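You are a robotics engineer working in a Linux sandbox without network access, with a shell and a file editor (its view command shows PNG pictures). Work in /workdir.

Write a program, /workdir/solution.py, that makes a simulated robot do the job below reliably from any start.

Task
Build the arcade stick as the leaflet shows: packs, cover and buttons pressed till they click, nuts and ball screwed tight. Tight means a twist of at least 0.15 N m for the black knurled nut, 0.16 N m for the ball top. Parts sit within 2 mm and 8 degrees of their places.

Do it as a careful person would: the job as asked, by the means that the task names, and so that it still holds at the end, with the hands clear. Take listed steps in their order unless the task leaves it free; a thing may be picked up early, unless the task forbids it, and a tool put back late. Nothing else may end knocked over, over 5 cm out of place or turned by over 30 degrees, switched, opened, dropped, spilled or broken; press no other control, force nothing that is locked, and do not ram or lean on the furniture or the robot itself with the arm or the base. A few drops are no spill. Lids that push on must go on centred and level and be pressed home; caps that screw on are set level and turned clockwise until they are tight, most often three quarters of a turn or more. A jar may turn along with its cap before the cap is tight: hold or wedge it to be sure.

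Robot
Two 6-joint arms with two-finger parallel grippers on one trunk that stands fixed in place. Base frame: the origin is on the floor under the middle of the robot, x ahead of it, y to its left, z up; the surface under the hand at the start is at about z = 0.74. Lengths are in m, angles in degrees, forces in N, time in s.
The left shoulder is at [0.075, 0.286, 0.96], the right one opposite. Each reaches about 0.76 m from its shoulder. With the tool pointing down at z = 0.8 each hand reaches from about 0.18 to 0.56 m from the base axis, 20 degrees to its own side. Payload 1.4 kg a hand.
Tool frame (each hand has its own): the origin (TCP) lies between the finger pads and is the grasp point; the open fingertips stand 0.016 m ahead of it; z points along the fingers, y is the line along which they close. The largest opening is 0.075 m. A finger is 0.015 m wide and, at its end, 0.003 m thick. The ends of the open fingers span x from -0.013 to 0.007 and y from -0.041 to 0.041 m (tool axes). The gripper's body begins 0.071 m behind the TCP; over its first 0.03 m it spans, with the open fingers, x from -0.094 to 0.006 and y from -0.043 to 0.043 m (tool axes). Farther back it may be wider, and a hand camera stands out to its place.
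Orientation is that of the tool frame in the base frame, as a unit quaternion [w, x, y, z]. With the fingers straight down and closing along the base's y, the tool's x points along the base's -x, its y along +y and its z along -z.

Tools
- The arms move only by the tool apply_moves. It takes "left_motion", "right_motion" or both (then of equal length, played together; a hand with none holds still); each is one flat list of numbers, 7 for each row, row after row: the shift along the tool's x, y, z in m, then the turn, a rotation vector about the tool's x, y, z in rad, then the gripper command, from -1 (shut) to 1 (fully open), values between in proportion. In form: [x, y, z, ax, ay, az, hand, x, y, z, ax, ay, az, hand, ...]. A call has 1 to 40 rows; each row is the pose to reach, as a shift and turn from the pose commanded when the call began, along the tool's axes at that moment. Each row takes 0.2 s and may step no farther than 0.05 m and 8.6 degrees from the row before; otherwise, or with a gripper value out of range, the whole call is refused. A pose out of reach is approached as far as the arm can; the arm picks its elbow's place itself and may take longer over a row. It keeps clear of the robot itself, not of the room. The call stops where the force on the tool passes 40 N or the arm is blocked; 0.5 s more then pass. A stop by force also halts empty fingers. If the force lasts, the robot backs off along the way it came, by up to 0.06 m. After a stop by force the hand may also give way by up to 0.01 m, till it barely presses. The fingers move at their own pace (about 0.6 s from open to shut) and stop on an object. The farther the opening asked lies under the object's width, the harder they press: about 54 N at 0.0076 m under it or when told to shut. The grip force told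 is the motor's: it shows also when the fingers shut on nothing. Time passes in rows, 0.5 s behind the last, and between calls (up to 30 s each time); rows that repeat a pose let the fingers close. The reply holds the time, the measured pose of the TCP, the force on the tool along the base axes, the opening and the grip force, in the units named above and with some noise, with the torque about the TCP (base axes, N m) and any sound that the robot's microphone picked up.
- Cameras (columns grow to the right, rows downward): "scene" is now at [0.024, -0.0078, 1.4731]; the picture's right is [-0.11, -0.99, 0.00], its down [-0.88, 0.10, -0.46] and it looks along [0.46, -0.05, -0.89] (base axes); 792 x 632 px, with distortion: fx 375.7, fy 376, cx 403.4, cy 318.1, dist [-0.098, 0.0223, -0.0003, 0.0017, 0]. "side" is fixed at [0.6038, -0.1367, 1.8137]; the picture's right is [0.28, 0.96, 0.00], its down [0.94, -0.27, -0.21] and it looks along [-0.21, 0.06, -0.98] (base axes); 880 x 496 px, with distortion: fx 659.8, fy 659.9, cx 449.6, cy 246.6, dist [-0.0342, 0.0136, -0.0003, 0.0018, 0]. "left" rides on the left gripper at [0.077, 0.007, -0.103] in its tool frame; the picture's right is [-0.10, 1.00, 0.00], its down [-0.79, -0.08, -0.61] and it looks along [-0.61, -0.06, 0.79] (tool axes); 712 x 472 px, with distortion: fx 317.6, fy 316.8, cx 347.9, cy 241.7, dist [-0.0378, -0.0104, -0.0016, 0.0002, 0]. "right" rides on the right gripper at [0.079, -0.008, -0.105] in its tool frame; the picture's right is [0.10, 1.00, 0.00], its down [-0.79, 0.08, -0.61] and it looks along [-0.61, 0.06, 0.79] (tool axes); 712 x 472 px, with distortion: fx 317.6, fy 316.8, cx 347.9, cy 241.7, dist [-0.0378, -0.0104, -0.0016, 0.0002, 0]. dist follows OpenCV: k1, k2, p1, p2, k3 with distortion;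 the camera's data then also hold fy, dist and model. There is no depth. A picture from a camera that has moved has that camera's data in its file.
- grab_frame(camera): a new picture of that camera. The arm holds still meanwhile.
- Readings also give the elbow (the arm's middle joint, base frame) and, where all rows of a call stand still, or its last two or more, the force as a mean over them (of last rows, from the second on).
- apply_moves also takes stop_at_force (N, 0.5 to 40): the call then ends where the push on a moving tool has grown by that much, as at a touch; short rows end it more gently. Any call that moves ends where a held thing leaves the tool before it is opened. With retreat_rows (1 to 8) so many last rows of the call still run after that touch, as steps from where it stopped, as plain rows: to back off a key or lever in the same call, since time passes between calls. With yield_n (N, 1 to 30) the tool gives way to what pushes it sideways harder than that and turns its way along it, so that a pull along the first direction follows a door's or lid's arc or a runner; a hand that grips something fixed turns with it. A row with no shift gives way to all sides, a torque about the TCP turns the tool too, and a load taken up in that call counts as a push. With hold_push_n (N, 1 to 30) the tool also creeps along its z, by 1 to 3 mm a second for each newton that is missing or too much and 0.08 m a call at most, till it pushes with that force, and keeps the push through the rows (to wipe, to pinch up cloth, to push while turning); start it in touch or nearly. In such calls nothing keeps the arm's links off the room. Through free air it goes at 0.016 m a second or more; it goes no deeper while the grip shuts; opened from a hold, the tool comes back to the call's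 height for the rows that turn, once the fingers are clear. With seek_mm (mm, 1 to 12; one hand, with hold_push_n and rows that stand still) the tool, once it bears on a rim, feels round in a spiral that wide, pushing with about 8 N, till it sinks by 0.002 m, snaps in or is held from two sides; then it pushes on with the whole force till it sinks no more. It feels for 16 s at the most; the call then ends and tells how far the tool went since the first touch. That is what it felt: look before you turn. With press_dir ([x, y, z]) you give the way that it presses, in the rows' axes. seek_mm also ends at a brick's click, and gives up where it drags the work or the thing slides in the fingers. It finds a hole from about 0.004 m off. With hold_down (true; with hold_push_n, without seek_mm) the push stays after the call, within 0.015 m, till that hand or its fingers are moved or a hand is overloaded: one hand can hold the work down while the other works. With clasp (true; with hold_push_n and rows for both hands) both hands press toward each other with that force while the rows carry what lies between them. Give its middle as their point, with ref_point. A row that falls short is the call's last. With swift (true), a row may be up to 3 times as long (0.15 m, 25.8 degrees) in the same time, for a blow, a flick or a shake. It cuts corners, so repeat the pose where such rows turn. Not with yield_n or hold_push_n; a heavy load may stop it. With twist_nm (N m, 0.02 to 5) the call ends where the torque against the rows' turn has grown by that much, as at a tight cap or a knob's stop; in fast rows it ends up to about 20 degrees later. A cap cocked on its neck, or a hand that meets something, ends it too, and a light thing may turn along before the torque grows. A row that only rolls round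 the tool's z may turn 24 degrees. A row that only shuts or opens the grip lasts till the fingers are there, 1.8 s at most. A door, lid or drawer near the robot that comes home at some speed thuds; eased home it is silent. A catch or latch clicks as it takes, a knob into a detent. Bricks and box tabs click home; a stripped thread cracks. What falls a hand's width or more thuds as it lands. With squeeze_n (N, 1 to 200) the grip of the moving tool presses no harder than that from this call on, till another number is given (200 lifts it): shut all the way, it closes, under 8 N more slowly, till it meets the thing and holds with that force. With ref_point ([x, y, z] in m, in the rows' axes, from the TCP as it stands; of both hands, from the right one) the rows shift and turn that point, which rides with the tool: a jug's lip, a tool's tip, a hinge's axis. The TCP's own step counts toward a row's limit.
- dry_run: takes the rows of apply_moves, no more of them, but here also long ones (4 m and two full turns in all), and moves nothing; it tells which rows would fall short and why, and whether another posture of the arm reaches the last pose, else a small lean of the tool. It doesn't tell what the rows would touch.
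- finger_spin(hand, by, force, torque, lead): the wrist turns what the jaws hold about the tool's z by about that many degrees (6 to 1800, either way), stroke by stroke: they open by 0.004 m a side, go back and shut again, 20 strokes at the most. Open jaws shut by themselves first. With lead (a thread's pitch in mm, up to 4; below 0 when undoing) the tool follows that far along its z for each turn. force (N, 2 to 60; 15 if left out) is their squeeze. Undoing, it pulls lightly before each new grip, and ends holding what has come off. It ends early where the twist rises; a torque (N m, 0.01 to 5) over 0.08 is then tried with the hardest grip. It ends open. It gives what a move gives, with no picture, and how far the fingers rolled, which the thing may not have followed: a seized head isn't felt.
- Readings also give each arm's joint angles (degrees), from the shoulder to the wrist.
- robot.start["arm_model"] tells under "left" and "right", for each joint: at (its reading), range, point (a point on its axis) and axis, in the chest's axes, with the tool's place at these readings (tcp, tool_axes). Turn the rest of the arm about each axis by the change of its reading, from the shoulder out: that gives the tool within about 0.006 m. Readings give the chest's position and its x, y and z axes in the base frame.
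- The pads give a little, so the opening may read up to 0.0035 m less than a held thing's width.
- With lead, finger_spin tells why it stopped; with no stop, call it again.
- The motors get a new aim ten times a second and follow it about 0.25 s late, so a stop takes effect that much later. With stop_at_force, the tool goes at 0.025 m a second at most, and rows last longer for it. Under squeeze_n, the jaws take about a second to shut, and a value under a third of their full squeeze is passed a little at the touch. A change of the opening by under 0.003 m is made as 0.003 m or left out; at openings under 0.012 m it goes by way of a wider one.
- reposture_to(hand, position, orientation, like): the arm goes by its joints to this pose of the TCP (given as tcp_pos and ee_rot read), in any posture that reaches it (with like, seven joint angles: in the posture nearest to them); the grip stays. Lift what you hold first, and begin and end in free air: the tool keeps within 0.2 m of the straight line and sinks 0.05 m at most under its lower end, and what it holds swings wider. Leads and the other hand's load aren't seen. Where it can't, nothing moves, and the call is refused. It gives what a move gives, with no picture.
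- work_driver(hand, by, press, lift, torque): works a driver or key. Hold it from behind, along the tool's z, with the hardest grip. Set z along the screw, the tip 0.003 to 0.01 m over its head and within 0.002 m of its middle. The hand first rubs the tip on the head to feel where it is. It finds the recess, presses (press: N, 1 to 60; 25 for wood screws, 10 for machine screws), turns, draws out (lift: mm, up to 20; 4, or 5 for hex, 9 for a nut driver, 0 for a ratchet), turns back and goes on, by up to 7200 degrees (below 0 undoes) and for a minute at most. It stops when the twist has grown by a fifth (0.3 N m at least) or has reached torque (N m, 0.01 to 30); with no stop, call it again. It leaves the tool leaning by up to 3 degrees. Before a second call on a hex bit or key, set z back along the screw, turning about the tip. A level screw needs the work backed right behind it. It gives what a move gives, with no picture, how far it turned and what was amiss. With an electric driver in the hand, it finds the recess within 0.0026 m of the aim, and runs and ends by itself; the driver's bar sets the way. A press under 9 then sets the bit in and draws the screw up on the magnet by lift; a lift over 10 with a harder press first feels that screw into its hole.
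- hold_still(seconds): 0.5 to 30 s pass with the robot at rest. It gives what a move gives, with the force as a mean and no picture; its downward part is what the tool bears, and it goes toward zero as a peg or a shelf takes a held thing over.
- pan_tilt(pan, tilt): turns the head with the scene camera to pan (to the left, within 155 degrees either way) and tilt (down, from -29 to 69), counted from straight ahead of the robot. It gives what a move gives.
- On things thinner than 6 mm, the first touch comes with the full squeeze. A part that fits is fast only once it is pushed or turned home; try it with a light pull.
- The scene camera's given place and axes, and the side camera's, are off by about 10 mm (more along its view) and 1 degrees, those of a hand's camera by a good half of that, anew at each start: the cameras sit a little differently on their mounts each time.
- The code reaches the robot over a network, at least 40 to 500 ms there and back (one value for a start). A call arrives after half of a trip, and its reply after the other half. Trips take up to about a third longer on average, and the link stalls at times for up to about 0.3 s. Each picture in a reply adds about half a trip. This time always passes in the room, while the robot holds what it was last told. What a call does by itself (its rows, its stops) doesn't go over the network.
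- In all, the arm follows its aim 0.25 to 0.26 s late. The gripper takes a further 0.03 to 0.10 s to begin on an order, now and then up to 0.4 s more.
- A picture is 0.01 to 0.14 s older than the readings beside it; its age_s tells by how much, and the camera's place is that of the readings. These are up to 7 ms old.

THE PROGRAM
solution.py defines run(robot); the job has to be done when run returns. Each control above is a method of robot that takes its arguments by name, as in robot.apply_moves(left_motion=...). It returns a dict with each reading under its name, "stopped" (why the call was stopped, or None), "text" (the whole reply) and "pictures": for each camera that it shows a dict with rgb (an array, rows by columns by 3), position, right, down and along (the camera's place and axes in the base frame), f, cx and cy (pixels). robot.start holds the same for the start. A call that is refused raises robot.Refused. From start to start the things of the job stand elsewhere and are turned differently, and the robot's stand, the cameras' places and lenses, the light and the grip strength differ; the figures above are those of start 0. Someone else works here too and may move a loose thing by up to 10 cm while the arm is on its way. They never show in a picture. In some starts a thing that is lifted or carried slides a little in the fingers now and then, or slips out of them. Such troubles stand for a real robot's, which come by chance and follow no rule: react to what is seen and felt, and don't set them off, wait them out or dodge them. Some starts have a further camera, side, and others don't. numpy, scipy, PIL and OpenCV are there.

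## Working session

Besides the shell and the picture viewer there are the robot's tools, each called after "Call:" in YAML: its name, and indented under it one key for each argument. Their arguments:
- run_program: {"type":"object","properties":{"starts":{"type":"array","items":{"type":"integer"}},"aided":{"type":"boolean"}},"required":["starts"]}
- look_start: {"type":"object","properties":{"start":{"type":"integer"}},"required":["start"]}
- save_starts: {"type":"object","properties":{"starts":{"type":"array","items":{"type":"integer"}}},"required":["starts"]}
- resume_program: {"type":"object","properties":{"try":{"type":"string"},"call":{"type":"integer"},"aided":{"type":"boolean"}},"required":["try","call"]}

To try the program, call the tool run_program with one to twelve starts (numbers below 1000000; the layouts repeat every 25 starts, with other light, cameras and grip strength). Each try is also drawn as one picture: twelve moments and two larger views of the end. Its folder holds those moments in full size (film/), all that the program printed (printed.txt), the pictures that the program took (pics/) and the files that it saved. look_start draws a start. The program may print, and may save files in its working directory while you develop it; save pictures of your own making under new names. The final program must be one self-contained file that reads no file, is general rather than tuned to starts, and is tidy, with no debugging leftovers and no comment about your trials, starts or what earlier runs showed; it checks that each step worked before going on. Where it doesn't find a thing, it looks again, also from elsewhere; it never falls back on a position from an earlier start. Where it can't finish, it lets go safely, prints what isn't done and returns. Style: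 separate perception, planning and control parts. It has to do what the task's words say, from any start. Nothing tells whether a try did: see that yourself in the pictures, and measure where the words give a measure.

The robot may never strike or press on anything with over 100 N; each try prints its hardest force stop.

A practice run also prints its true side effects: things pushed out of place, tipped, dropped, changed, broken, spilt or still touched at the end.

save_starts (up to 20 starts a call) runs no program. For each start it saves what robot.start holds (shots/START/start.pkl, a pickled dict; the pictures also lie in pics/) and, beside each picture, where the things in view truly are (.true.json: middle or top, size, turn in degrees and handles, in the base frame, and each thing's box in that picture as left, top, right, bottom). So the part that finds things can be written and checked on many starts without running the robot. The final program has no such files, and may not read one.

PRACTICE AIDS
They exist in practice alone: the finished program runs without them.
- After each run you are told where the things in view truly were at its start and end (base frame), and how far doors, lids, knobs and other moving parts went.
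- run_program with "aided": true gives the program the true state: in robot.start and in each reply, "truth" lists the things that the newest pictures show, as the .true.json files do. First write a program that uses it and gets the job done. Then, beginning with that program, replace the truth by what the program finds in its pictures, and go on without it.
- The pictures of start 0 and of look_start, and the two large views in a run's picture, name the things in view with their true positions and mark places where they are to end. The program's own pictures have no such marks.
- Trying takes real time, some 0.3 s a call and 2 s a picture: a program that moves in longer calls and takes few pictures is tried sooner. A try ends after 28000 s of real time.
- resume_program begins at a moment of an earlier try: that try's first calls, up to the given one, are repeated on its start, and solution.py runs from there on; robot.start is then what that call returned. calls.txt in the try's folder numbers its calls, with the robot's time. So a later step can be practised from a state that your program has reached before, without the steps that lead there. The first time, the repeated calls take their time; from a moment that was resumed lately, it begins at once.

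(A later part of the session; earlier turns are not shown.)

View /workdir/v/a.png

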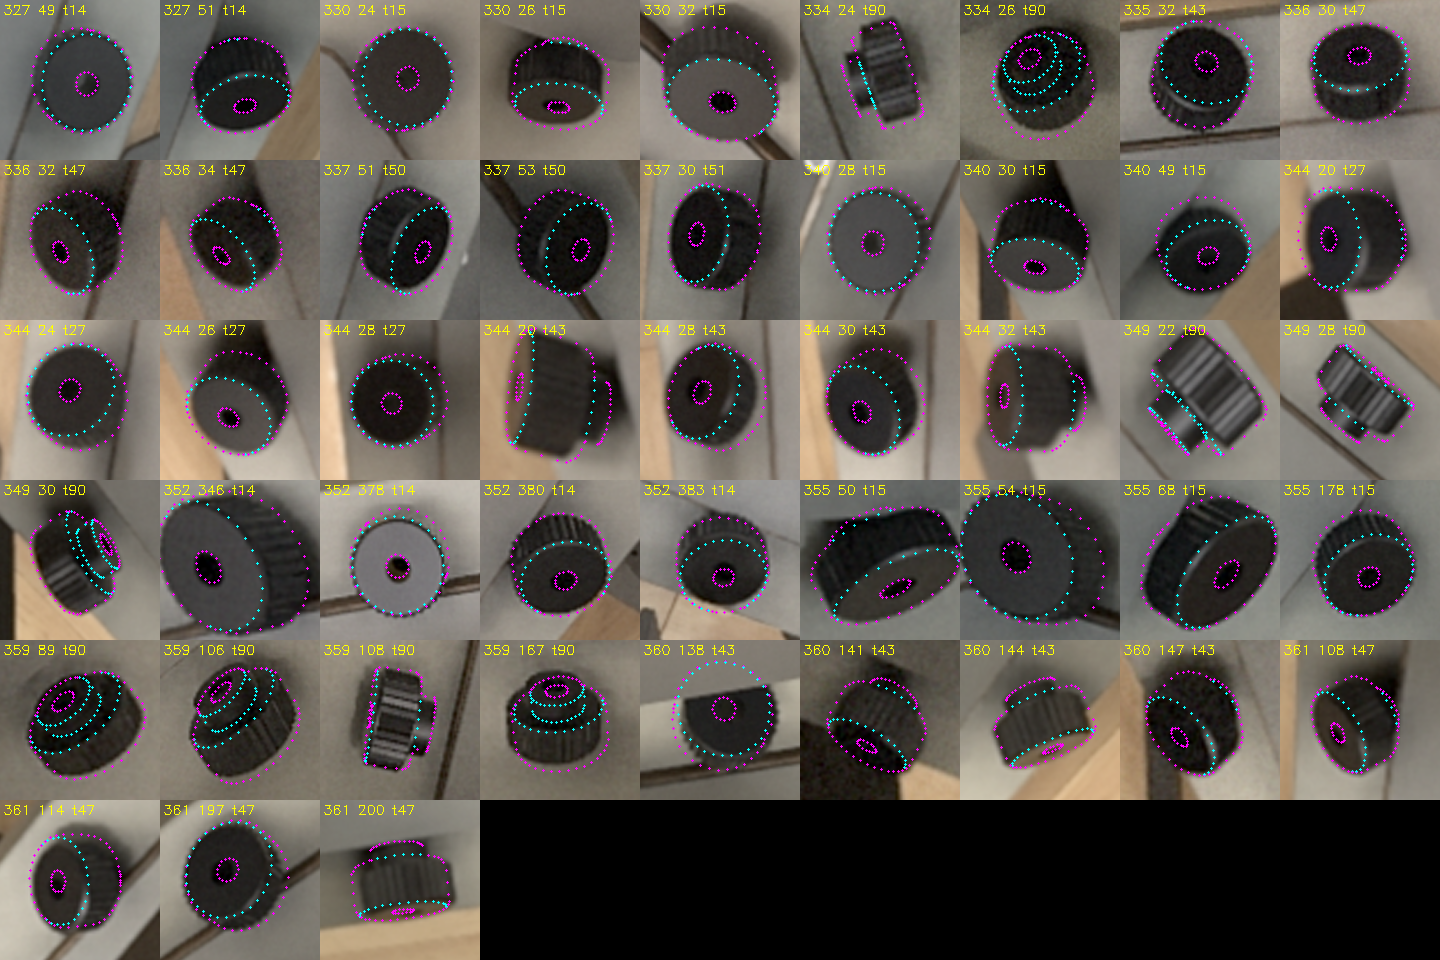

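```bash
cd /workdir; wc -l src/*; cat src/h_parts.py
```

```text
   140 src/a_geometry.py
    74 src/b_arm.py
   145 src/c_shapes.py
   221 src/d_things.py
   195 src/e_pictures.py
   149 src/f_calibration.py
   136 src/g_world.py
   353 src/h_parts.py
   352 src/i_planning.py
   333 src/j_control.py
   179 src/k_scout.py
   222 src/l_job.py
  2499 total
# ======================================================================================================================
# Perception: the parts
# ======================================================================================================================

CELL, RING = 2 * MM, 4 * MM
PLAINLY_THERE, STILL_THERE, GLOSS_ALLOWANCE = 0.85, 0.5, 0.2
HUES = dict(red=(5, 2.3), orange=(36, 2.2), yellow=(55, 2.2), green=(130, 1.35), blue=(-144, 1.3), purple=(-86, 0.65))
HUE_CIRCLE = np.exp(2j * np.pi * np.arange(3) / 3) * np.sqrt(2 / 3)


def likeness(colour, departure):
    """How well departures from the bare surface's colour (as logarithms) suit a part of this colour, from 0 to 1."""
    brightness, chroma = departure.mean(-1), departure @ HUE_CIRCLE
    if colour in HUES:
        hue, strength = HUES[colour]
        off_hue = np.angle(chroma * np.exp(-1j * hue * DEG), deg=True)
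        return np.clip(2.5 * abs(chroma) / strength - 0.5, 0, 1) * np.exp(-(off_hue / 15) ** 4)
    shade = dict(white=brightness / 0.5, black=-brightness / 1.6 - 0.15, grey=brightness / 0.3)[colour]
    return np.clip(shade, 0, 1) * np.clip(2 - abs(chroma) / 0.25, 0, 1)


def blurred(image, weights, width):
    """A weighted mean over a neighbourhood that is `width` cells wide."""
    weights = weights.astype(np.float32)[..., None]
    stack = np.dstack([image.reshape(weights.shape[:2] + (-1,)) * weights, weights]).astype(np.float32)
    coarse = max(1, int(width / 2))
    small = cv2.GaussianBlur(cv2.resize(stack, None, fx=1 / coarse, fy=1 / coarse, interpolation=cv2.INTER_AREA), (0, 0), width / coarse)
    stack = cv2.resize(small, stack.shape[1::-1])
    return (stack[..., :-1] / (stack[..., -1:] + 1e-4)).reshape(image.shape)


class Overview:
    """A picture as seen from above: how each cell of the bench departs from the colour of the bare surface there."""

    def __init__(self, world, picture):
        self.world, self.picture = world, picture
        xs, ys = (np.arange(low - 0.03, high + 0.03, CELL) for low, high in TABLE_AREA.T)
        cells = grid(xs, ys, [0.0]).reshape(len(xs), len(ys), 3)
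        case, mat, table = world.inside_case(carry(world.bench, cells)), inside_by(MAT_AREA, cells), inside_by(TABLE_AREA, cells)
        self.corner = cells[0, 0].copy()
        cells[case < 0, 2] = MAT_TOP - CASE_TOP
        self.places = carry(world.bench, cells)
        self.pixels = picture.project(self.places)
        uprights = [carry(thing.frame, piece.corners) for thing in world.uprights() for piece in thing.shape.pieces]
        marks = [carry(world.case, level(outline, 0)) for outline in CASE_HOLES + CASE_RAILS + [CASE_STRIPE]]
        self.shown = np.where(case < 0, picture.is_free(self.pixels, picture.without(uprights, 1)),
                              picture.is_free(self.pixels, picture.without(uprights[1:], 1)))
        self.plain = self.shown & ((case < 0) | picture.is_free(self.pixels, picture.without(marks, 2)))
        self.plain &= (abs(case) > 3 * MM) & (abs(mat + 1 * MM) > 3 * MM) & (table > 3 * MM)
        colours = np.log(sample(picture.light, self.pixels) + DARK_NOISE)
        self.ground = np.zeros_like(colours)
        for surface in (case > 0, (case <= 0) & (mat > 0), mat <= 0):
            bare = self.plain & surface
            if bare.any():
                usual = np.median(colours[bare], 0)
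                ground = usual
                for tolerance in (1.0, 0.6, 0.35):
                    ground = usual + blurred(colours - usual, bare & (norm(colours - ground) < tolerance), 14)
                self.ground[surface] = ground[surface]
        self.departure = colours - self.ground

    def usable(self, kind):
        return (self.shown if kind.colour in HUES else self.plain).astype(np.uint8)

    def spots(self, kind, free, count):
        """The pixels and places at which the bench looks most like this kind of part."""
        usable = self.usable(kind) & self.picture.is_free(self.pixels, free)
        like, width = likeness(kind.colour, self.departure), 0.6 * np.ptp(kind.shape.corners, axis=0)[:2].min() / 2 / CELL
        response = blurred(like * usable, 0.4 + 0.6 * usable, width) - 0.8 * blurred(like, usable, 3 * width)
        peaks = np.argwhere((response >= cv2.dilate(response, np.ones((7, 7)))) & (response > 0.06))
        found = []
        for place in self.places[tuple(peaks[np.argsort(-response[tuple(peaks.T)])].T)]:
            if len(found) < count and all(norm(place - other) > 1.3 * kind.shape.radius for other in found):
                found.append(place)
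        return found


def oddness(frame):
    return np.interp(frame[2, 2], (-0.8, -0.5, 0.98, 1), (0.08, 0.04, 0.04, 0))


class Patch:
    """A finer look at an overview round one spot, for matching silhouettes against the colour of a kind of part."""

    def __init__(self, overview, kind, free, spot, reach):
        self.world, self.picture, self.kind, self.spot = overview.world, overview.picture, kind, spot
        self.cell = 1 * MM if kind.shape.radius < 0.04 else 2 * MM
        self.half = int((1.5 * kind.shape.radius + reach + 2 * RING) / self.cell)
        self.reach, steps = int(reach / self.cell), np.arange(-self.half, self.half + 1) * self.cell
        places = spot + grid(steps, steps, [0.0]).reshape(len(steps), len(steps), 3)
        pixels, cells = self.picture.project(places), ((self.world.on_bench(places) - overview.corner) / CELL)[..., 1::-1]
        departure = np.log(sample(self.picture.light, pixels) + DARK_NOISE) - sample(overview.ground, cells, cv2.INTER_NEAREST)
        self.usable = (self.picture.is_free(pixels, free) & self.picture.is_free(cells, overview.usable(kind))).astype(np.float32)
        self.like = np.max([likeness(colour, departure) for colour in (kind.colour, kind.label) if colour], 0).astype(np.float32) * self.usable

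    def flattened(self, points):
        """Where the lines of sight through points meet the level of the spot."""
        eye = self.picture.eye
        return eye + (points - eye) * ((self.spot[2] - eye[2]) / (points[..., 2:] - eye[2]))

    def lifted(self, place, z):
        eye = self.picture.eye
        return eye + (place - eye) * (z - eye[2]) / (place[2] - eye[2])

    def scores(self, frame, reach):
        """By how much the colour suits the part better inside its silhouette than round it, for each shift."""
        half = self.half - reach
        inside = np.zeros((2 * half + 1,) * 2, np.uint8)
        for piece in self.kind.shape.pieces:
            cells = (self.flattened(carry(frame, piece.corners)) - self.spot)[:, 1::-1] / self.cell + half
            middle = cells.mean(0)
            outline = cv2.convexHull(np.round((cells - 0.4 * unit(cells - middle)) * 16).astype(np.int32))
            cv2.fillConvexPoly(inside, outline, 1, shift=4)
        ring = cv2.dilate(inside, cv2.getStructuringElement(cv2.MORPH_ELLIPSE, (2 * int(RING / self.cell) + 1,) * 2)) - inside
        means = [cv2.matchTemplate(self.like, mask, cv2.TM_CCORR)
                 / np.maximum(cv2.matchTemplate(self.usable, mask, cv2.TM_CCORR), least * mask.sum() + 1)
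                 for mask, least in ((inside.astype(np.float32), 0.75), (ring.astype(np.float32), 0.4))]
        return means[0] - means[1]

    def match(self, attitude):
        """The best score of the part in this attitude, and its pose."""
        height = self.world.resting(self.kind, attitude, self.spot)[2, 3]
        scores = self.scores(pose(attitude[:3, :3], self.lifted(self.spot, height)), self.reach)
        place = self.spot + np.r_[np.subtract(np.unravel_index(scores.argmax(), scores.shape), self.reach), 0] * self.cell
        height = self.world.resting(self.kind, attitude, self.lifted(place, height))[2, 3]
        return scores.max(), pose(attitude[:3, :3], self.lifted(place, height))

    def score(self, frame):
        middle = self.reach
        offset = (self.flattened(place_of(frame)) - self.spot) / self.cell
        row, column = np.clip(np.round(offset[:2]), -middle, middle).astype(int)
        return self.scores(moved(frame, self.lifted(self.spot - np.array([row, column, 0]) * self.cell, frame[2, 3])
                                 - self.lifted(self.spot, frame[2, 3])), middle)[middle + row, middle + column]

    def matches(self):
        """Scores and poses, best first."""
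        attitudes = likely_attitudes(self.world, self.kind, self.lifted(self.spot, self.spot[2] + 5 * MM))
        found = [(score - oddness(frame), frame) for score, frame in map(self.match, attitudes)]
        return sorted(found, key=lambda item: -item[0])


def levelled(kind, frame):
    """The attitude in which the part can rest that is nearest to the given one."""
    up, ups = frame[2, :3], (np.array(kind.rests)[:, None] @ kind.spins)[..., 2, :3].reshape(-1, 3)
    nearest = ups[(ups @ up).argmax()]
    if kind.is_round:
        nearest = np.r_[unit(up[:2] + 1e-9) * norm(nearest[:2]), nearest[2]]
    return pose((swing_onto(swing(frame, nearest), Z) @ frame)[:3, :3], place_of(frame))


def likely_attitudes(world, kind, point):
    """The ways in which a part may lie at a point; at the mat's edge it may lean outward."""
    yaws = turn(Z, np.arange(0, 360, 15))
    groups = [yaws[:round(kind.period / 15) if abs(rest[2, 2]) > 0.99 else 24] @ rest for rest in kind.rests]
    if world.at_mat_edge(kind, point) and kind.shape.radius < 0.04:
        local = world.on_bench(point)
        insides = np.r_[local[:2] - MAT_AREA[0], MAT_AREA[1] - local[:2]]
        hinge = swing(world.bench, np.array([-Y, X, Y, -X])[insides.argmin()])
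        groups += [turn(hinge, tilt) @ groups[0] for tilt in ((15, 30, 45) if kind.is_round else (18,))]
    return np.concatenate(groups[:1] if kind is BALL else groups)


def centred(kind, picture, free, frame, reach):
    """The pose, at the same height, at which the part's edges lie best on those of the picture."""
    _, shifted = best_shift(kind.shape, picture, free, frame, reach / picture.pixel_size(place_of(frame)))
    return pose(frame[:3, :3], picture.on_level(picture.project(place_of(shifted)), frame[2, 3])[0])


def distinct(kind, scored, count):
    """The best-scoring poses that differ in attitude."""
    chosen = []
    for _, frame in sorted(scored, key=lambda item: -item[0]):
        if len(chosen) < count and all(kind.turn_between(frame, other) > 18 for other in chosen):
            chosen.append(frame)
    return chosen


def drafts_by_silhouette(patch, views, reach):
    """Scores and poses that suit the colours in the newest view and the edges in all."""
    kind, drafts = patch.kind, []
    matches = [(score + (frame[2, 2] > 0.999 and kind.is_round), frame) for score, frame in patch.matches()]
    best = sorted(score for score, _ in matches)[-2:][0]
    for frame in distinct(kind, [match for match in matches if match[0] > best - 0.25], 32):
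        frame = centred(kind, *views[-1], frame, 3 * MM if best > 0.45 else reach)
        fit = fit_pose(kind.shape, views, frame, belief((10, 10, 3), (12, 12, 20)), reaches=(6, 3, 2))
        drafts.append((fit.evidence + patch.score(fit.frame), fit.frame))
    return drafts


def drafts_by_top(kind, picture, free, frame, reach):
    """Scores and poses at which a box's top, level with that at `frame`, lies on edges. A glossy box shows little else."""
    corner = kind.shape.corners.max(0)
    sides, inner, half = np.round(corner[:2] / MM).astype(int), int(reach / MM), int((norm(corner) + reach) / MM)
    steps, near = np.arange(-half, half + 1) * MM, slice(half - inner, half + inner + 1)
    pixels = picture.project(place_of(frame) + grid(steps, steps, corner[2:]).reshape(len(steps), len(steps), 3))
    view, drafts = np.dstack([sample(np.log(picture.light.mean(-1) + DARK_NOISE), pixels), picture.is_free(pixels, free)]), []

    def on_two_sides(grey, shown, apart, length):
        change = abs(cv2.blur(np.roll(grey, 1, 0) - np.roll(grey, -1, 0), (9, 1)))
        edges = cv2.blur(np.where(shown > 0.99, clearness(cv2.dilate(change, np.ones((3, 1)))), 0.3), (2 * length, 1))
        return (np.roll(edges, apart, 0) + np.roll(edges, -apart, 0))[near, near]

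    for yaw in np.arange(0, 180, 1.5):
        grey, shown = cv2.split(cv2.warpAffine(view, cv2.getRotationMatrix2D((half, half), -yaw, 1), view.shape[:2]))
        scores = on_two_sides(grey, shown, *sides) + on_two_sides(grey.T, shown.T, *sides[::-1]).T
        offset = np.subtract(np.unravel_index(scores.argmax(), scores.shape), inner) * MM
        drafts.append((scores.max(), pose(place=place_of(frame)) @ turn(Z, yaw) @ shift(*offset)))
    return drafts


def refine_resting(world, kind, frame, views):
    """Fits a loose part. It lies flat unless the pictures plainly say otherwise."""
    flat = world.resting(kind, levelled(kind, frame), place_of(frame))
    if kind is BALL:
        fit = fit_pose(kind.shape, views, pose(frame[:3, :3], place_of(flat)), belief((10, 10, 0.6), 0.01))
        leaning = fit_pose(kind.shape, views, frame, belief((10, 10, 3), 0.01))
    else:
        fit = fit_pose(kind.shape, views, flat, belief((10, 10, 0.4), (1, 1, 25)))
        leaning = fit_pose(kind.shape, views, frame, belief((10, 10, 3), (15, 15, 25)))
    is_unlike = angle_between(leaning.frame[2, :3], fit.frame[2, :3]) > 7 or abs(leaning.frame[2, 3] - fit.frame[2, 3]) > 4.5 * MM
    return leaning if is_unlike and leaning.evidence > fit.evidence + 0.06 else fit


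def recognise(overview, part, views, reach):
    """What lies near the part's supposed place: how plainly the newest view shows it, its kind, and its pose."""
    world, (picture, free), found = overview.world, views[-1], []
    spot = picture.on_level(picture.project(place_of(part.frame)), world.floor(place_of(part.frame)))[0]
    for kind in world.lookalikes(part.kind):
        patch = Patch(overview, kind, free, spot, reach)
        if kind is COVER:
            drafts = drafts_by_top(kind, picture, free, world.resting(kind, UPRIGHT, place_of(part.frame)), 3 * reach)
        else:
            drafts = drafts_by_silhouette(patch, views, reach)
        for frame in distinct(kind, drafts, 3) + [part.frame] * (kind is part.kind and len(views) > 1):
            fit = refine_resting(world, kind, frame, views)
            silhouette = GLOSS_ALLOWANCE if kind is COVER else patch.score(fit.frame)
            found.append((fit.evidence + silhouette - oddness(fit.frame), silhouette, kind, fit.frame))
    _, silhouette, kind, frame = max(found, key=lambda item: item[0])
    return silhouette + fit_pose(kind.shape, views[-1:], frame, belief(1, 1), reaches=(3, 2)).evidence, kind, frame


def identify(overview, part):
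    """Brings a loose part up to date from a close view; tells whether it is there. Earlier views count unless it has moved."""
    world, picture = overview.world, overview.picture
    views = [(picture, picture.without(world.hulls(but=part, unchecked=False)))]
    score, kind, frame = recognise(overview, part, views, 20 * MM)
    if part.views:
        known = recognise(overview, part, part.views[-2:] + views, 8 * MM)
        if known[0] > STILL_THERE and (known[0] > score - 0.25 or gap(frame, known[2])[0] < 4 * MM):
            (score, kind, frame), views = known, part.views[-2:] + views
    say("identify", part.kind.name, "->", kind.name, "views", len(views), "score %.2f" % score, "tilt %.0f" % angle_between(axis_of(frame), Z), "slant %.0f" % angle_between(picture.eye - place_of(frame), Z), offset_of(frame, part.frame)[:3] / MM, place_of(frame) / MM)  # dev
    note("fit", number=picture.number, kind=kind.name, frame=frame, score=score, views=len(views), before=part.frame, was=part.kind.name, had=len(part.views))  # dev
    if len(views) == 1 and score < PLAINLY_THERE:
        part.views = []
        return False
    if kind is BALL and part.kind is BALL:
        frame = pose(part.frame[:3, :3], place_of(frame))
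    part.kind, part.frame, part.views, part.support = kind, frame, views, score
    for other in world.parts_at(place_of(frame)):
        if other.state == "loose" and not other.views:
            world.parts.remove(other)
    if kind is BALL:
        find_bore(part, *views[-1], 2 * MM)
    return True


def shows_well(picture, part, target):
    """Whether a close view of one part is also good for another."""
    place = place_of(part.frame)
    return (gap(part.frame, target.frame)[0] < 0.12 and angle_between(picture.eye - place, Z) < 50
            and picture.is_free(picture.project(place + 0.02 * np.c_[circle(8), np.zeros(8)])).all())


def find_parts(world, picture, wanted, least_score):
    """Looks for the wanted kinds of part, plainest first, wherever no part is known to be; adds them to the world."""
    overview = Overview(world, picture)
    for kinds in SEARCH_ORDER:
        missing = [kind for kind in wanted if kind in kinds]
        if not missing:
            continue
        free = picture.without(world.hulls(), 1)
        spots = overview.spots(missing[0], free, len(missing) + 4)
        best = {kind: [Patch(overview, kind, free, spot, 5 * MM + kind.shape.radius ** 2 / 0.11).matches()[0] for spot in spots]
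                for kind in set(missing)}
        note("candidates", best={kind.name: value for kind, value in best.items()})  # dev
        scores = np.array([[-1 if world.is_blank(kind, place_of(frame)) else score for score, frame in best[kind]]
                           for kind in missing])
        for row, column in zip(*linear_sum_assignment(-scores)):
            frame = best[missing[row]][column][1]
            if scores[row, column] > least_score and not world.parts_at(place_of(frame)):
                world.parts.append(Part(missing[row], frame, support=scores[row, column]))


def find_bore(part, picture, free, reach):
    """Turns the ball's frame to where its bore shows, or else to where it may yet be; tells whether it shows."""
    _, frame = best_shift(BALL.shape, picture, free, part.frame, reach / picture.pixel_size(place_of(part.frame)))
    frame = fit_pose(BALL.shape, [(picture, free)], frame, belief(5, 0.01)).frame
    directions = spread_directions(4000)
    first = unit(np.cross(directions, [0.48, 0.6, 0.64]))
    rings = directions[:, None] + np.multiply.outer([0.1, 0.28], circle(8) @ np.stack([first, np.cross(directions, first)], 1))
    pixels = picture.project(carry(frame, BALL_RADIUS * MM * unit(rings)))
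    inside, outside = np.log(sample(picture.light, pixels) + DARK_NOISE)
    shown = angle_between(swing(frame, directions), picture.eye - place_of(frame)) < 60
    shown &= picture.is_free(pixels[1], free).all(-1) & (np.median(outside[..., 0] - outside[..., 1], -1) > 0.8)
    darkness = shown * (np.quantile(outside[..., 0], 0.25, axis=-1) - inside[..., 0].mean(-1))
    seen, bore_at = darkness.max() > 0.45, -Z
    if seen:
        bore_at = unit(np.maximum(darkness - 0.6 * darkness.max(), 0) @ directions)
        part.unseen = directions[angle_between(directions, bore_at) < 10]
    else:
        for candidates in (part.unseen, spread_directions(500)):
            part.unseen = candidates[~shown[(candidates @ directions.T).argmax(1)]]
            if len(part.unseen) > 5:
                break
        if shown[0]:
            crowds = (part.unseen @ part.unseen.T > np.cos(25 * DEG)).sum(1)
            bore_at = part.unseen[(crowds * (3 - part.unseen[:, 2])).argmax()]
    rotation = swing_onto(-Z, bore_at)
    say("bore", seen, "%.2f" % darkness.max(), "shown", shown.sum(), "turned %.0f" % angle_between(-Z, bore_at), "tilt %.0f" % angle_between(swing(part.frame, bore_at), -Z), offset_of(frame, part.frame)[:3] / MM)  # dev
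    note("bore", number=picture.number, frame=frame @ rotation, seen=seen, darkness=darkness.max())  # dev
    part.frame, part.unseen = part.frame @ rotation, part.unseen @ rotation[:3, :3]
    return seen


def fit_held(picture, kind, in_hand, surety):
    """The pose in the tool's frame of a part between the fingers, and the best evidence that there has been for it.

    A part that has shown more plainly before is taken to have moved only where that fits much better.
    """
    tool, shape, views = picture.tool, kind.shape_over_case, [(picture, picture.free)]
    slack = belief((2, 0.4, 2), (1, 0.01 if kind is BALL else 3, 1), tool)
    stayed = fit_pose(shape, views, tool @ in_hand, belief(0.2, 0.2), reaches=(3, 2))
    eased, *slid = (fit_pose(shape, views, tool @ shift(*slide) @ in_hand, slack, reaches=(6, 4, 3, 2, 2))
                    for slide in np.array([(0, 0, 0), (0, 0, 5), (4, 0, 0), (-4, 0, 0)]) * MM)
    slipped = max(slid, key=lambda fit: fit.evidence)
    handicap = 0.15 if eased.evidence < surety - 0.1 else -0.03
    _, fit = max([(stayed.evidence, stayed), (eased.evidence - handicap, eased), (slipped.evidence - 0.15, slipped)],
                 key=lambda item: item[0])
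    say("held", kind.name, "evidence %.2f %.2f %.2f" % (stayed.evidence, eased.evidence, slipped.evidence), "support %.2f" % fit.support, fit.count, offset_of(inverse(tool) @ fit.frame, in_hand) / PU)  # dev
    note("held", number=picture.number, kind=kind.name, frame=fit.frame, before=tool @ in_hand, evidence=fit.evidence)  # dev
    return inverse(tool) @ fit.frame, max(surety, fit.evidence) if fit is stayed else fit.evidence


def height_on_seat(picture, part):
    """How far a mounted part shows above its seat; NaN if it doesn't show there."""
    fits = [fit_pose(part.kind.shape_over_case, [(picture, picture.free)], moved(part.frame, lift * Z), belief((0.7, 0.7, 3), 1.5))
            for lift in (0, 5 * MM)]
    fit = max(fits, key=lambda fit: fit.evidence)
    say("seated", part.kind.name, "evidence %.2f" % fit.evidence, "support %.2f" % fit.support, fit.count, offset_of(fit.frame, part.frame) / PU)  # dev
    note("seated", number=picture.number, kind=part.kind.name, frame=fit.frame, before=part.frame, evidence=fit.evidence)  # dev
    return offset_of(fit.frame, part.frame)[2] if fit.evidence > 0.45 else np.nan
```

```bash
cd /workdir; cat src/e_pictures.py
```

```text
# ======================================================================================================================
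# Perception: pictures and edge fitting
# ======================================================================================================================

LINEAR_LIGHT = ((np.arange(256) / 255.0) ** 2.2).astype(np.float32)
DARK_NOISE = 0.004
CLEAR_EDGE = 0.035


def sample(image, pixels, mode=cv2.INTER_LINEAR, border=cv2.BORDER_REPLICATE):
    pixels = np.asarray(pixels, np.float32)
    flat = pixels.reshape(-1, pixels.shape[-2], 2) if pixels.ndim > 2 else pixels[None]
    if not flat.size:
        return np.zeros(pixels.shape[:-1] + image.shape[2:], image.dtype)
    return cv2.remap(image, flat, None, mode, borderMode=border).reshape(pixels.shape[:-1] + image.shape[2:])


class Picture:
    """One picture, the pose of its camera, and which of its pixels show the scene unhindered."""

    def __init__(self, data):
        self.rgb = np.ascontiguousarray(data["rgb"], np.uint8)
        axes = np.array([data["right"], data["down"], data["along"]]).T
        self.told = pose(Rotation.from_matrix(axes).as_matrix(), data["position"])
        self.camera = self.told
        self.focal = np.array([data["f"], data.get("fy", data["f"])])
        self.centre = np.array([data["cx"], data["cy"]])
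        self.lens = np.array(data.get("dist", np.zeros(5)), float)
        self.light = cv2.GaussianBlur(LINEAR_LIGHT[self.rgb], (0, 0), 0.7)
        self.free = np.zeros(self.rgb.shape[:2], np.uint8)
        self.free[4:-4, 4:-4] = 1

    @property
    def eye(self):
        return place_of(self.camera)

    def project(self, points):
        local = (points - self.eye) @ self.camera[:3, :3]
        flat = np.clip(local[..., :2] / np.maximum(local[..., 2:], 1e-3), -20, 20)
        x, y = np.clip(flat[..., 0], -1.6, 1.6), np.clip(flat[..., 1], -1.6, 1.6)
        square = np.minimum(x * x + y * y, 2.6)
        k1, k2, p1, p2 = self.lens[:4]
        skew = np.stack([2 * p1 * x * y + p2 * (square + 2 * x * x), p1 * (square + 2 * y * y) + 2 * p2 * x * y], -1)
        return (flat * (1 + k1 * square + k2 * square ** 2)[..., None] + skew) * self.focal + self.centre

    def rays(self, pixels):
        matrix = np.array([[self.focal[0], 0, self.centre[0]], [0, self.focal[1], self.centre[1]], [0, 0, 1]])
        flat = cv2.undistortPointsIter(np.array(pixels, float).reshape(-1, 1, 2), matrix, self.lens, None, None,
                                       (cv2.TERM_CRITERIA_COUNT, 20, 0))[:, 0]
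        return unit(swing(self.camera, np.c_[flat, np.ones(len(flat))]))

    def on_level(self, pixels, z):
        rays = self.rays(pixels)
        return self.eye + rays * ((z - self.eye[2]) / np.minimum(rays[:, 2], -0.02))[:, None]

    def pixel_size(self, point):
        return norm(point - self.eye) / self.focal[0]

    def is_free(self, pixels, free=None):
        return sample(self.free if free is None else free, pixels, cv2.INTER_NEAREST, cv2.BORDER_CONSTANT) > 0

    def without(self, hulls, margin=2):
        """The free pixels, less those that the given convex pieces cover."""
        free = self.free.copy()
        for hull in hulls:
            hull = hull[(hull - self.eye) @ axis_of(self.camera) > 0.005]
            if len(hull) > 2:
                outline = cv2.convexHull(np.round(self.project(hull)).astype(np.int32))
                cv2.fillConvexPoly(free, outline, 0)
                cv2.polylines(free, [outline], True, 0, 2 * margin)
        return free

    def edge_lines(self, shape, frame):
        """The shape's edges in view, their points, their pixels and the outward direction across each."""
        edges = shape.seen_from(carry(inverse(frame), self.eye))
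        local = edges["point"] + 0.1 * MM * np.stack([0 * edges["point"], edges["tangent"], edges["outward"]])
        points = carry(frame, local)
        pixels, along, outward = self.project(points)
        across = unit(along - pixels)[:, ::-1] * [1, -1]
        across *= np.where(dot(outward - pixels, across) < 0, -1, 1)[:, None]
        return edges, points[0], pixels, across

    def edge_strength(self, edges, pixels, across, steps):
        """The change of colour at each half-pixel step across each edge, and its contrast of the expected sort."""
        steps = np.r_[steps[0] - [1, 0.5], steps, steps[-1] + [0.5, 1]]
        line, along = pixels[:, None] + steps[:, None] * across[:, None], across[:, None, ::-1] * [1, -1]
        profile = (sample(self.light, line - along) + sample(self.light, line) + sample(self.light, line + along)) / 3
        inside, outside = profile[:, :-4], profile[:, 4:]
        return norm(inside - outside), contrast_of(inside, outside, edges["tint"][:, None])

    def find_edges(self, edges, pixels, across, reach):
        """How far from each predicted pixel the edge lies, and how clear it is, from 0 to 1."""
        steps = np.arange(-reach - 0.5, reach + 0.51, 0.5)
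        strength, contrast = self.edge_strength(edges, pixels, across, steps)
        before, middle, after = strength[:, :-2], strength[:, 1:-1], strength[:, 2:]
        contrast = np.where((middle >= before) & (middle > after), np.maximum(contrast[:, 1:-1], 0), 0)
        best = (np.sqrt(contrast) * np.exp(-(steps[1:-1] / reach) ** 2)).argmax(1)
        rows = np.arange(len(best))
        before, middle, after, contrast = (values[rows, best] for values in (before, middle, after, contrast))
        offsets = steps[best + 1] + np.clip(0.25 * (before - after) / np.minimum(before - 2 * middle + after, -1e-9), -0.5, 0.5)
        return offsets, clearness(contrast)


def contrast_of(inside, outside, tints):
    """The contrast in the sense of each tint; without a tint, in either sense of brightness."""
    fall = np.log((inside + DARK_NOISE) / (outside + DARK_NOISE))
    return np.where(tints.any(-1), dot(fall, tints), abs(fall.mean(-1)))


def clearness(contrast):
    contrast = np.maximum(contrast - CLEAR_EDGE, 0)
    return contrast / (contrast + 2 * CLEAR_EDGE)


@dataclass
class Fit:
    frame: np.ndarray
    information: np.ndarray
    support: float
    count: int
    evidence: float = 0.0


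def offset_of(frame, reference):
    """The shift and the turn, both in the outer axes, that take `reference` to `frame`."""
    return np.concatenate([place_of(frame) - place_of(reference), untwist(frame @ inverse(reference))[..., 3:]], -1)


def nudged(frame, step):
    return pose(rotation_of(step[3:]) @ frame[:3, :3], place_of(frame) + step[:3])


def belief(shifts, turns, axes=np.eye(4)):
    """An information matrix from spreads in mm and degrees along the axes of a frame."""
    spreads = np.r_[np.broadcast_to(shifts, 3) * MM, np.broadcast_to(turns, 3) * DEG]
    both = np.kron(np.eye(2), axes[:3, :3])
    return both @ np.diag(spreads ** -2.0) @ both.T


def fit_pose(shape, views, frame, prior, expected=None, reaches=(5, 3, 2, 2)):
    """Pulls a shape onto the edges in `views`, pairs of a picture and its free pixels, against a prior."""
    expected = frame if expected is None else expected
    for reach in reaches:
        slopes, misses, clears, outer = [], [], [], []
        for picture, free in views:
            edges, points, pixels, across = picture.edge_lines(shape, frame)
            shown = picture.is_free(pixels, free)
            if shown.sum() < 4:
                continue
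            edges, points, pixels, across = edges[shown], points[shown], pixels[shown], across[shown]
            offsets, clear = picture.find_edges(edges, pixels, across, reach)
            slope = dot(picture.project(points + 1e-5 * np.eye(3)[:, None]) - pixels, across).T / 1e-5
            slopes.append(np.c_[slope, np.cross(points - place_of(frame), slope)])
            misses.append(offsets)
            clears.append(clear)
            outer.append((edges["sort"] == MARK) & ((edges["piece"] >= 0) | (not shape.pieces)))
        if not slopes:
            return Fit(frame, np.zeros((6, 6)), 0.0, 0)
        slopes, misses, clears, outer = map(np.concatenate, (slopes, misses, clears, outer))
        worth = np.where(outer, 1, 0.6)
        step, strayed = np.zeros(6), offset_of(frame, expected)
        for tolerance in (reach, reach / 2, reach / 4, reach / 4):
            trust = worth * clears / (1 + ((misses - slopes @ step) / tolerance) ** 2) ** 2 / max(1.0, reach / 3) ** 2
            information = slopes.T @ (slopes * trust[:, None])
            step = np.linalg.solve(information + prior, slopes.T @ (trust * misses) - prior @ strayed)
        frame = nudged(frame, step)
    agreement = clears * np.exp(-0.5 * ((misses - slopes @ step) / 0.7) ** 2)
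    evidence = 0.4 + (agreement - np.where(outer, 0.4, 0.2)).sum() / (outer.sum() + 5)
    return Fit(frame, information, worth @ agreement / worth.sum(), len(misses), evidence)


def best_shift(shape, picture, free, frame, reach, stride=2.0):
    """Slides the shape's edges over the picture; gives the best score and the pose that goes with it."""
    edges, _, pixels, across = picture.edge_lines(shape, frame)
    every = max(1, len(edges) // 70)
    edges, pixels, across = edges[::every], pixels[::every], across[::every]
    steps = np.arange(-(reach // stride), reach // stride + 1) * stride
    shifts = grid(steps, steps)
    places = pixels + shifts[:, None]
    spread = max(1.0, 0.7 * stride) * across
    inside, outside = sample(picture.light, places - spread), sample(picture.light, places + spread)
    contrast = contrast_of(inside, outside, edges["tint"]) * np.where(edges["tint"].any(1), 1, 0.5)
    shown = picture.is_free(places, free)
    scores = (np.clip(contrast, -0.1, 0.6) * shown).sum(1) / np.maximum(shown.sum(1), 0.5 * len(edges) + 1)
    best = scores.argmax()
    return scores[best], slid(picture, frame, shifts[best])


def slid(picture, frame, pixels):
    """The pose swung round the camera so that it shows that many pixels farther on."""
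    origin = picture.project(place_of(frame))
    old, new = picture.rays([origin, origin + pixels])
    return moved(frame, (new - old) * norm(place_of(frame) - picture.eye))
```

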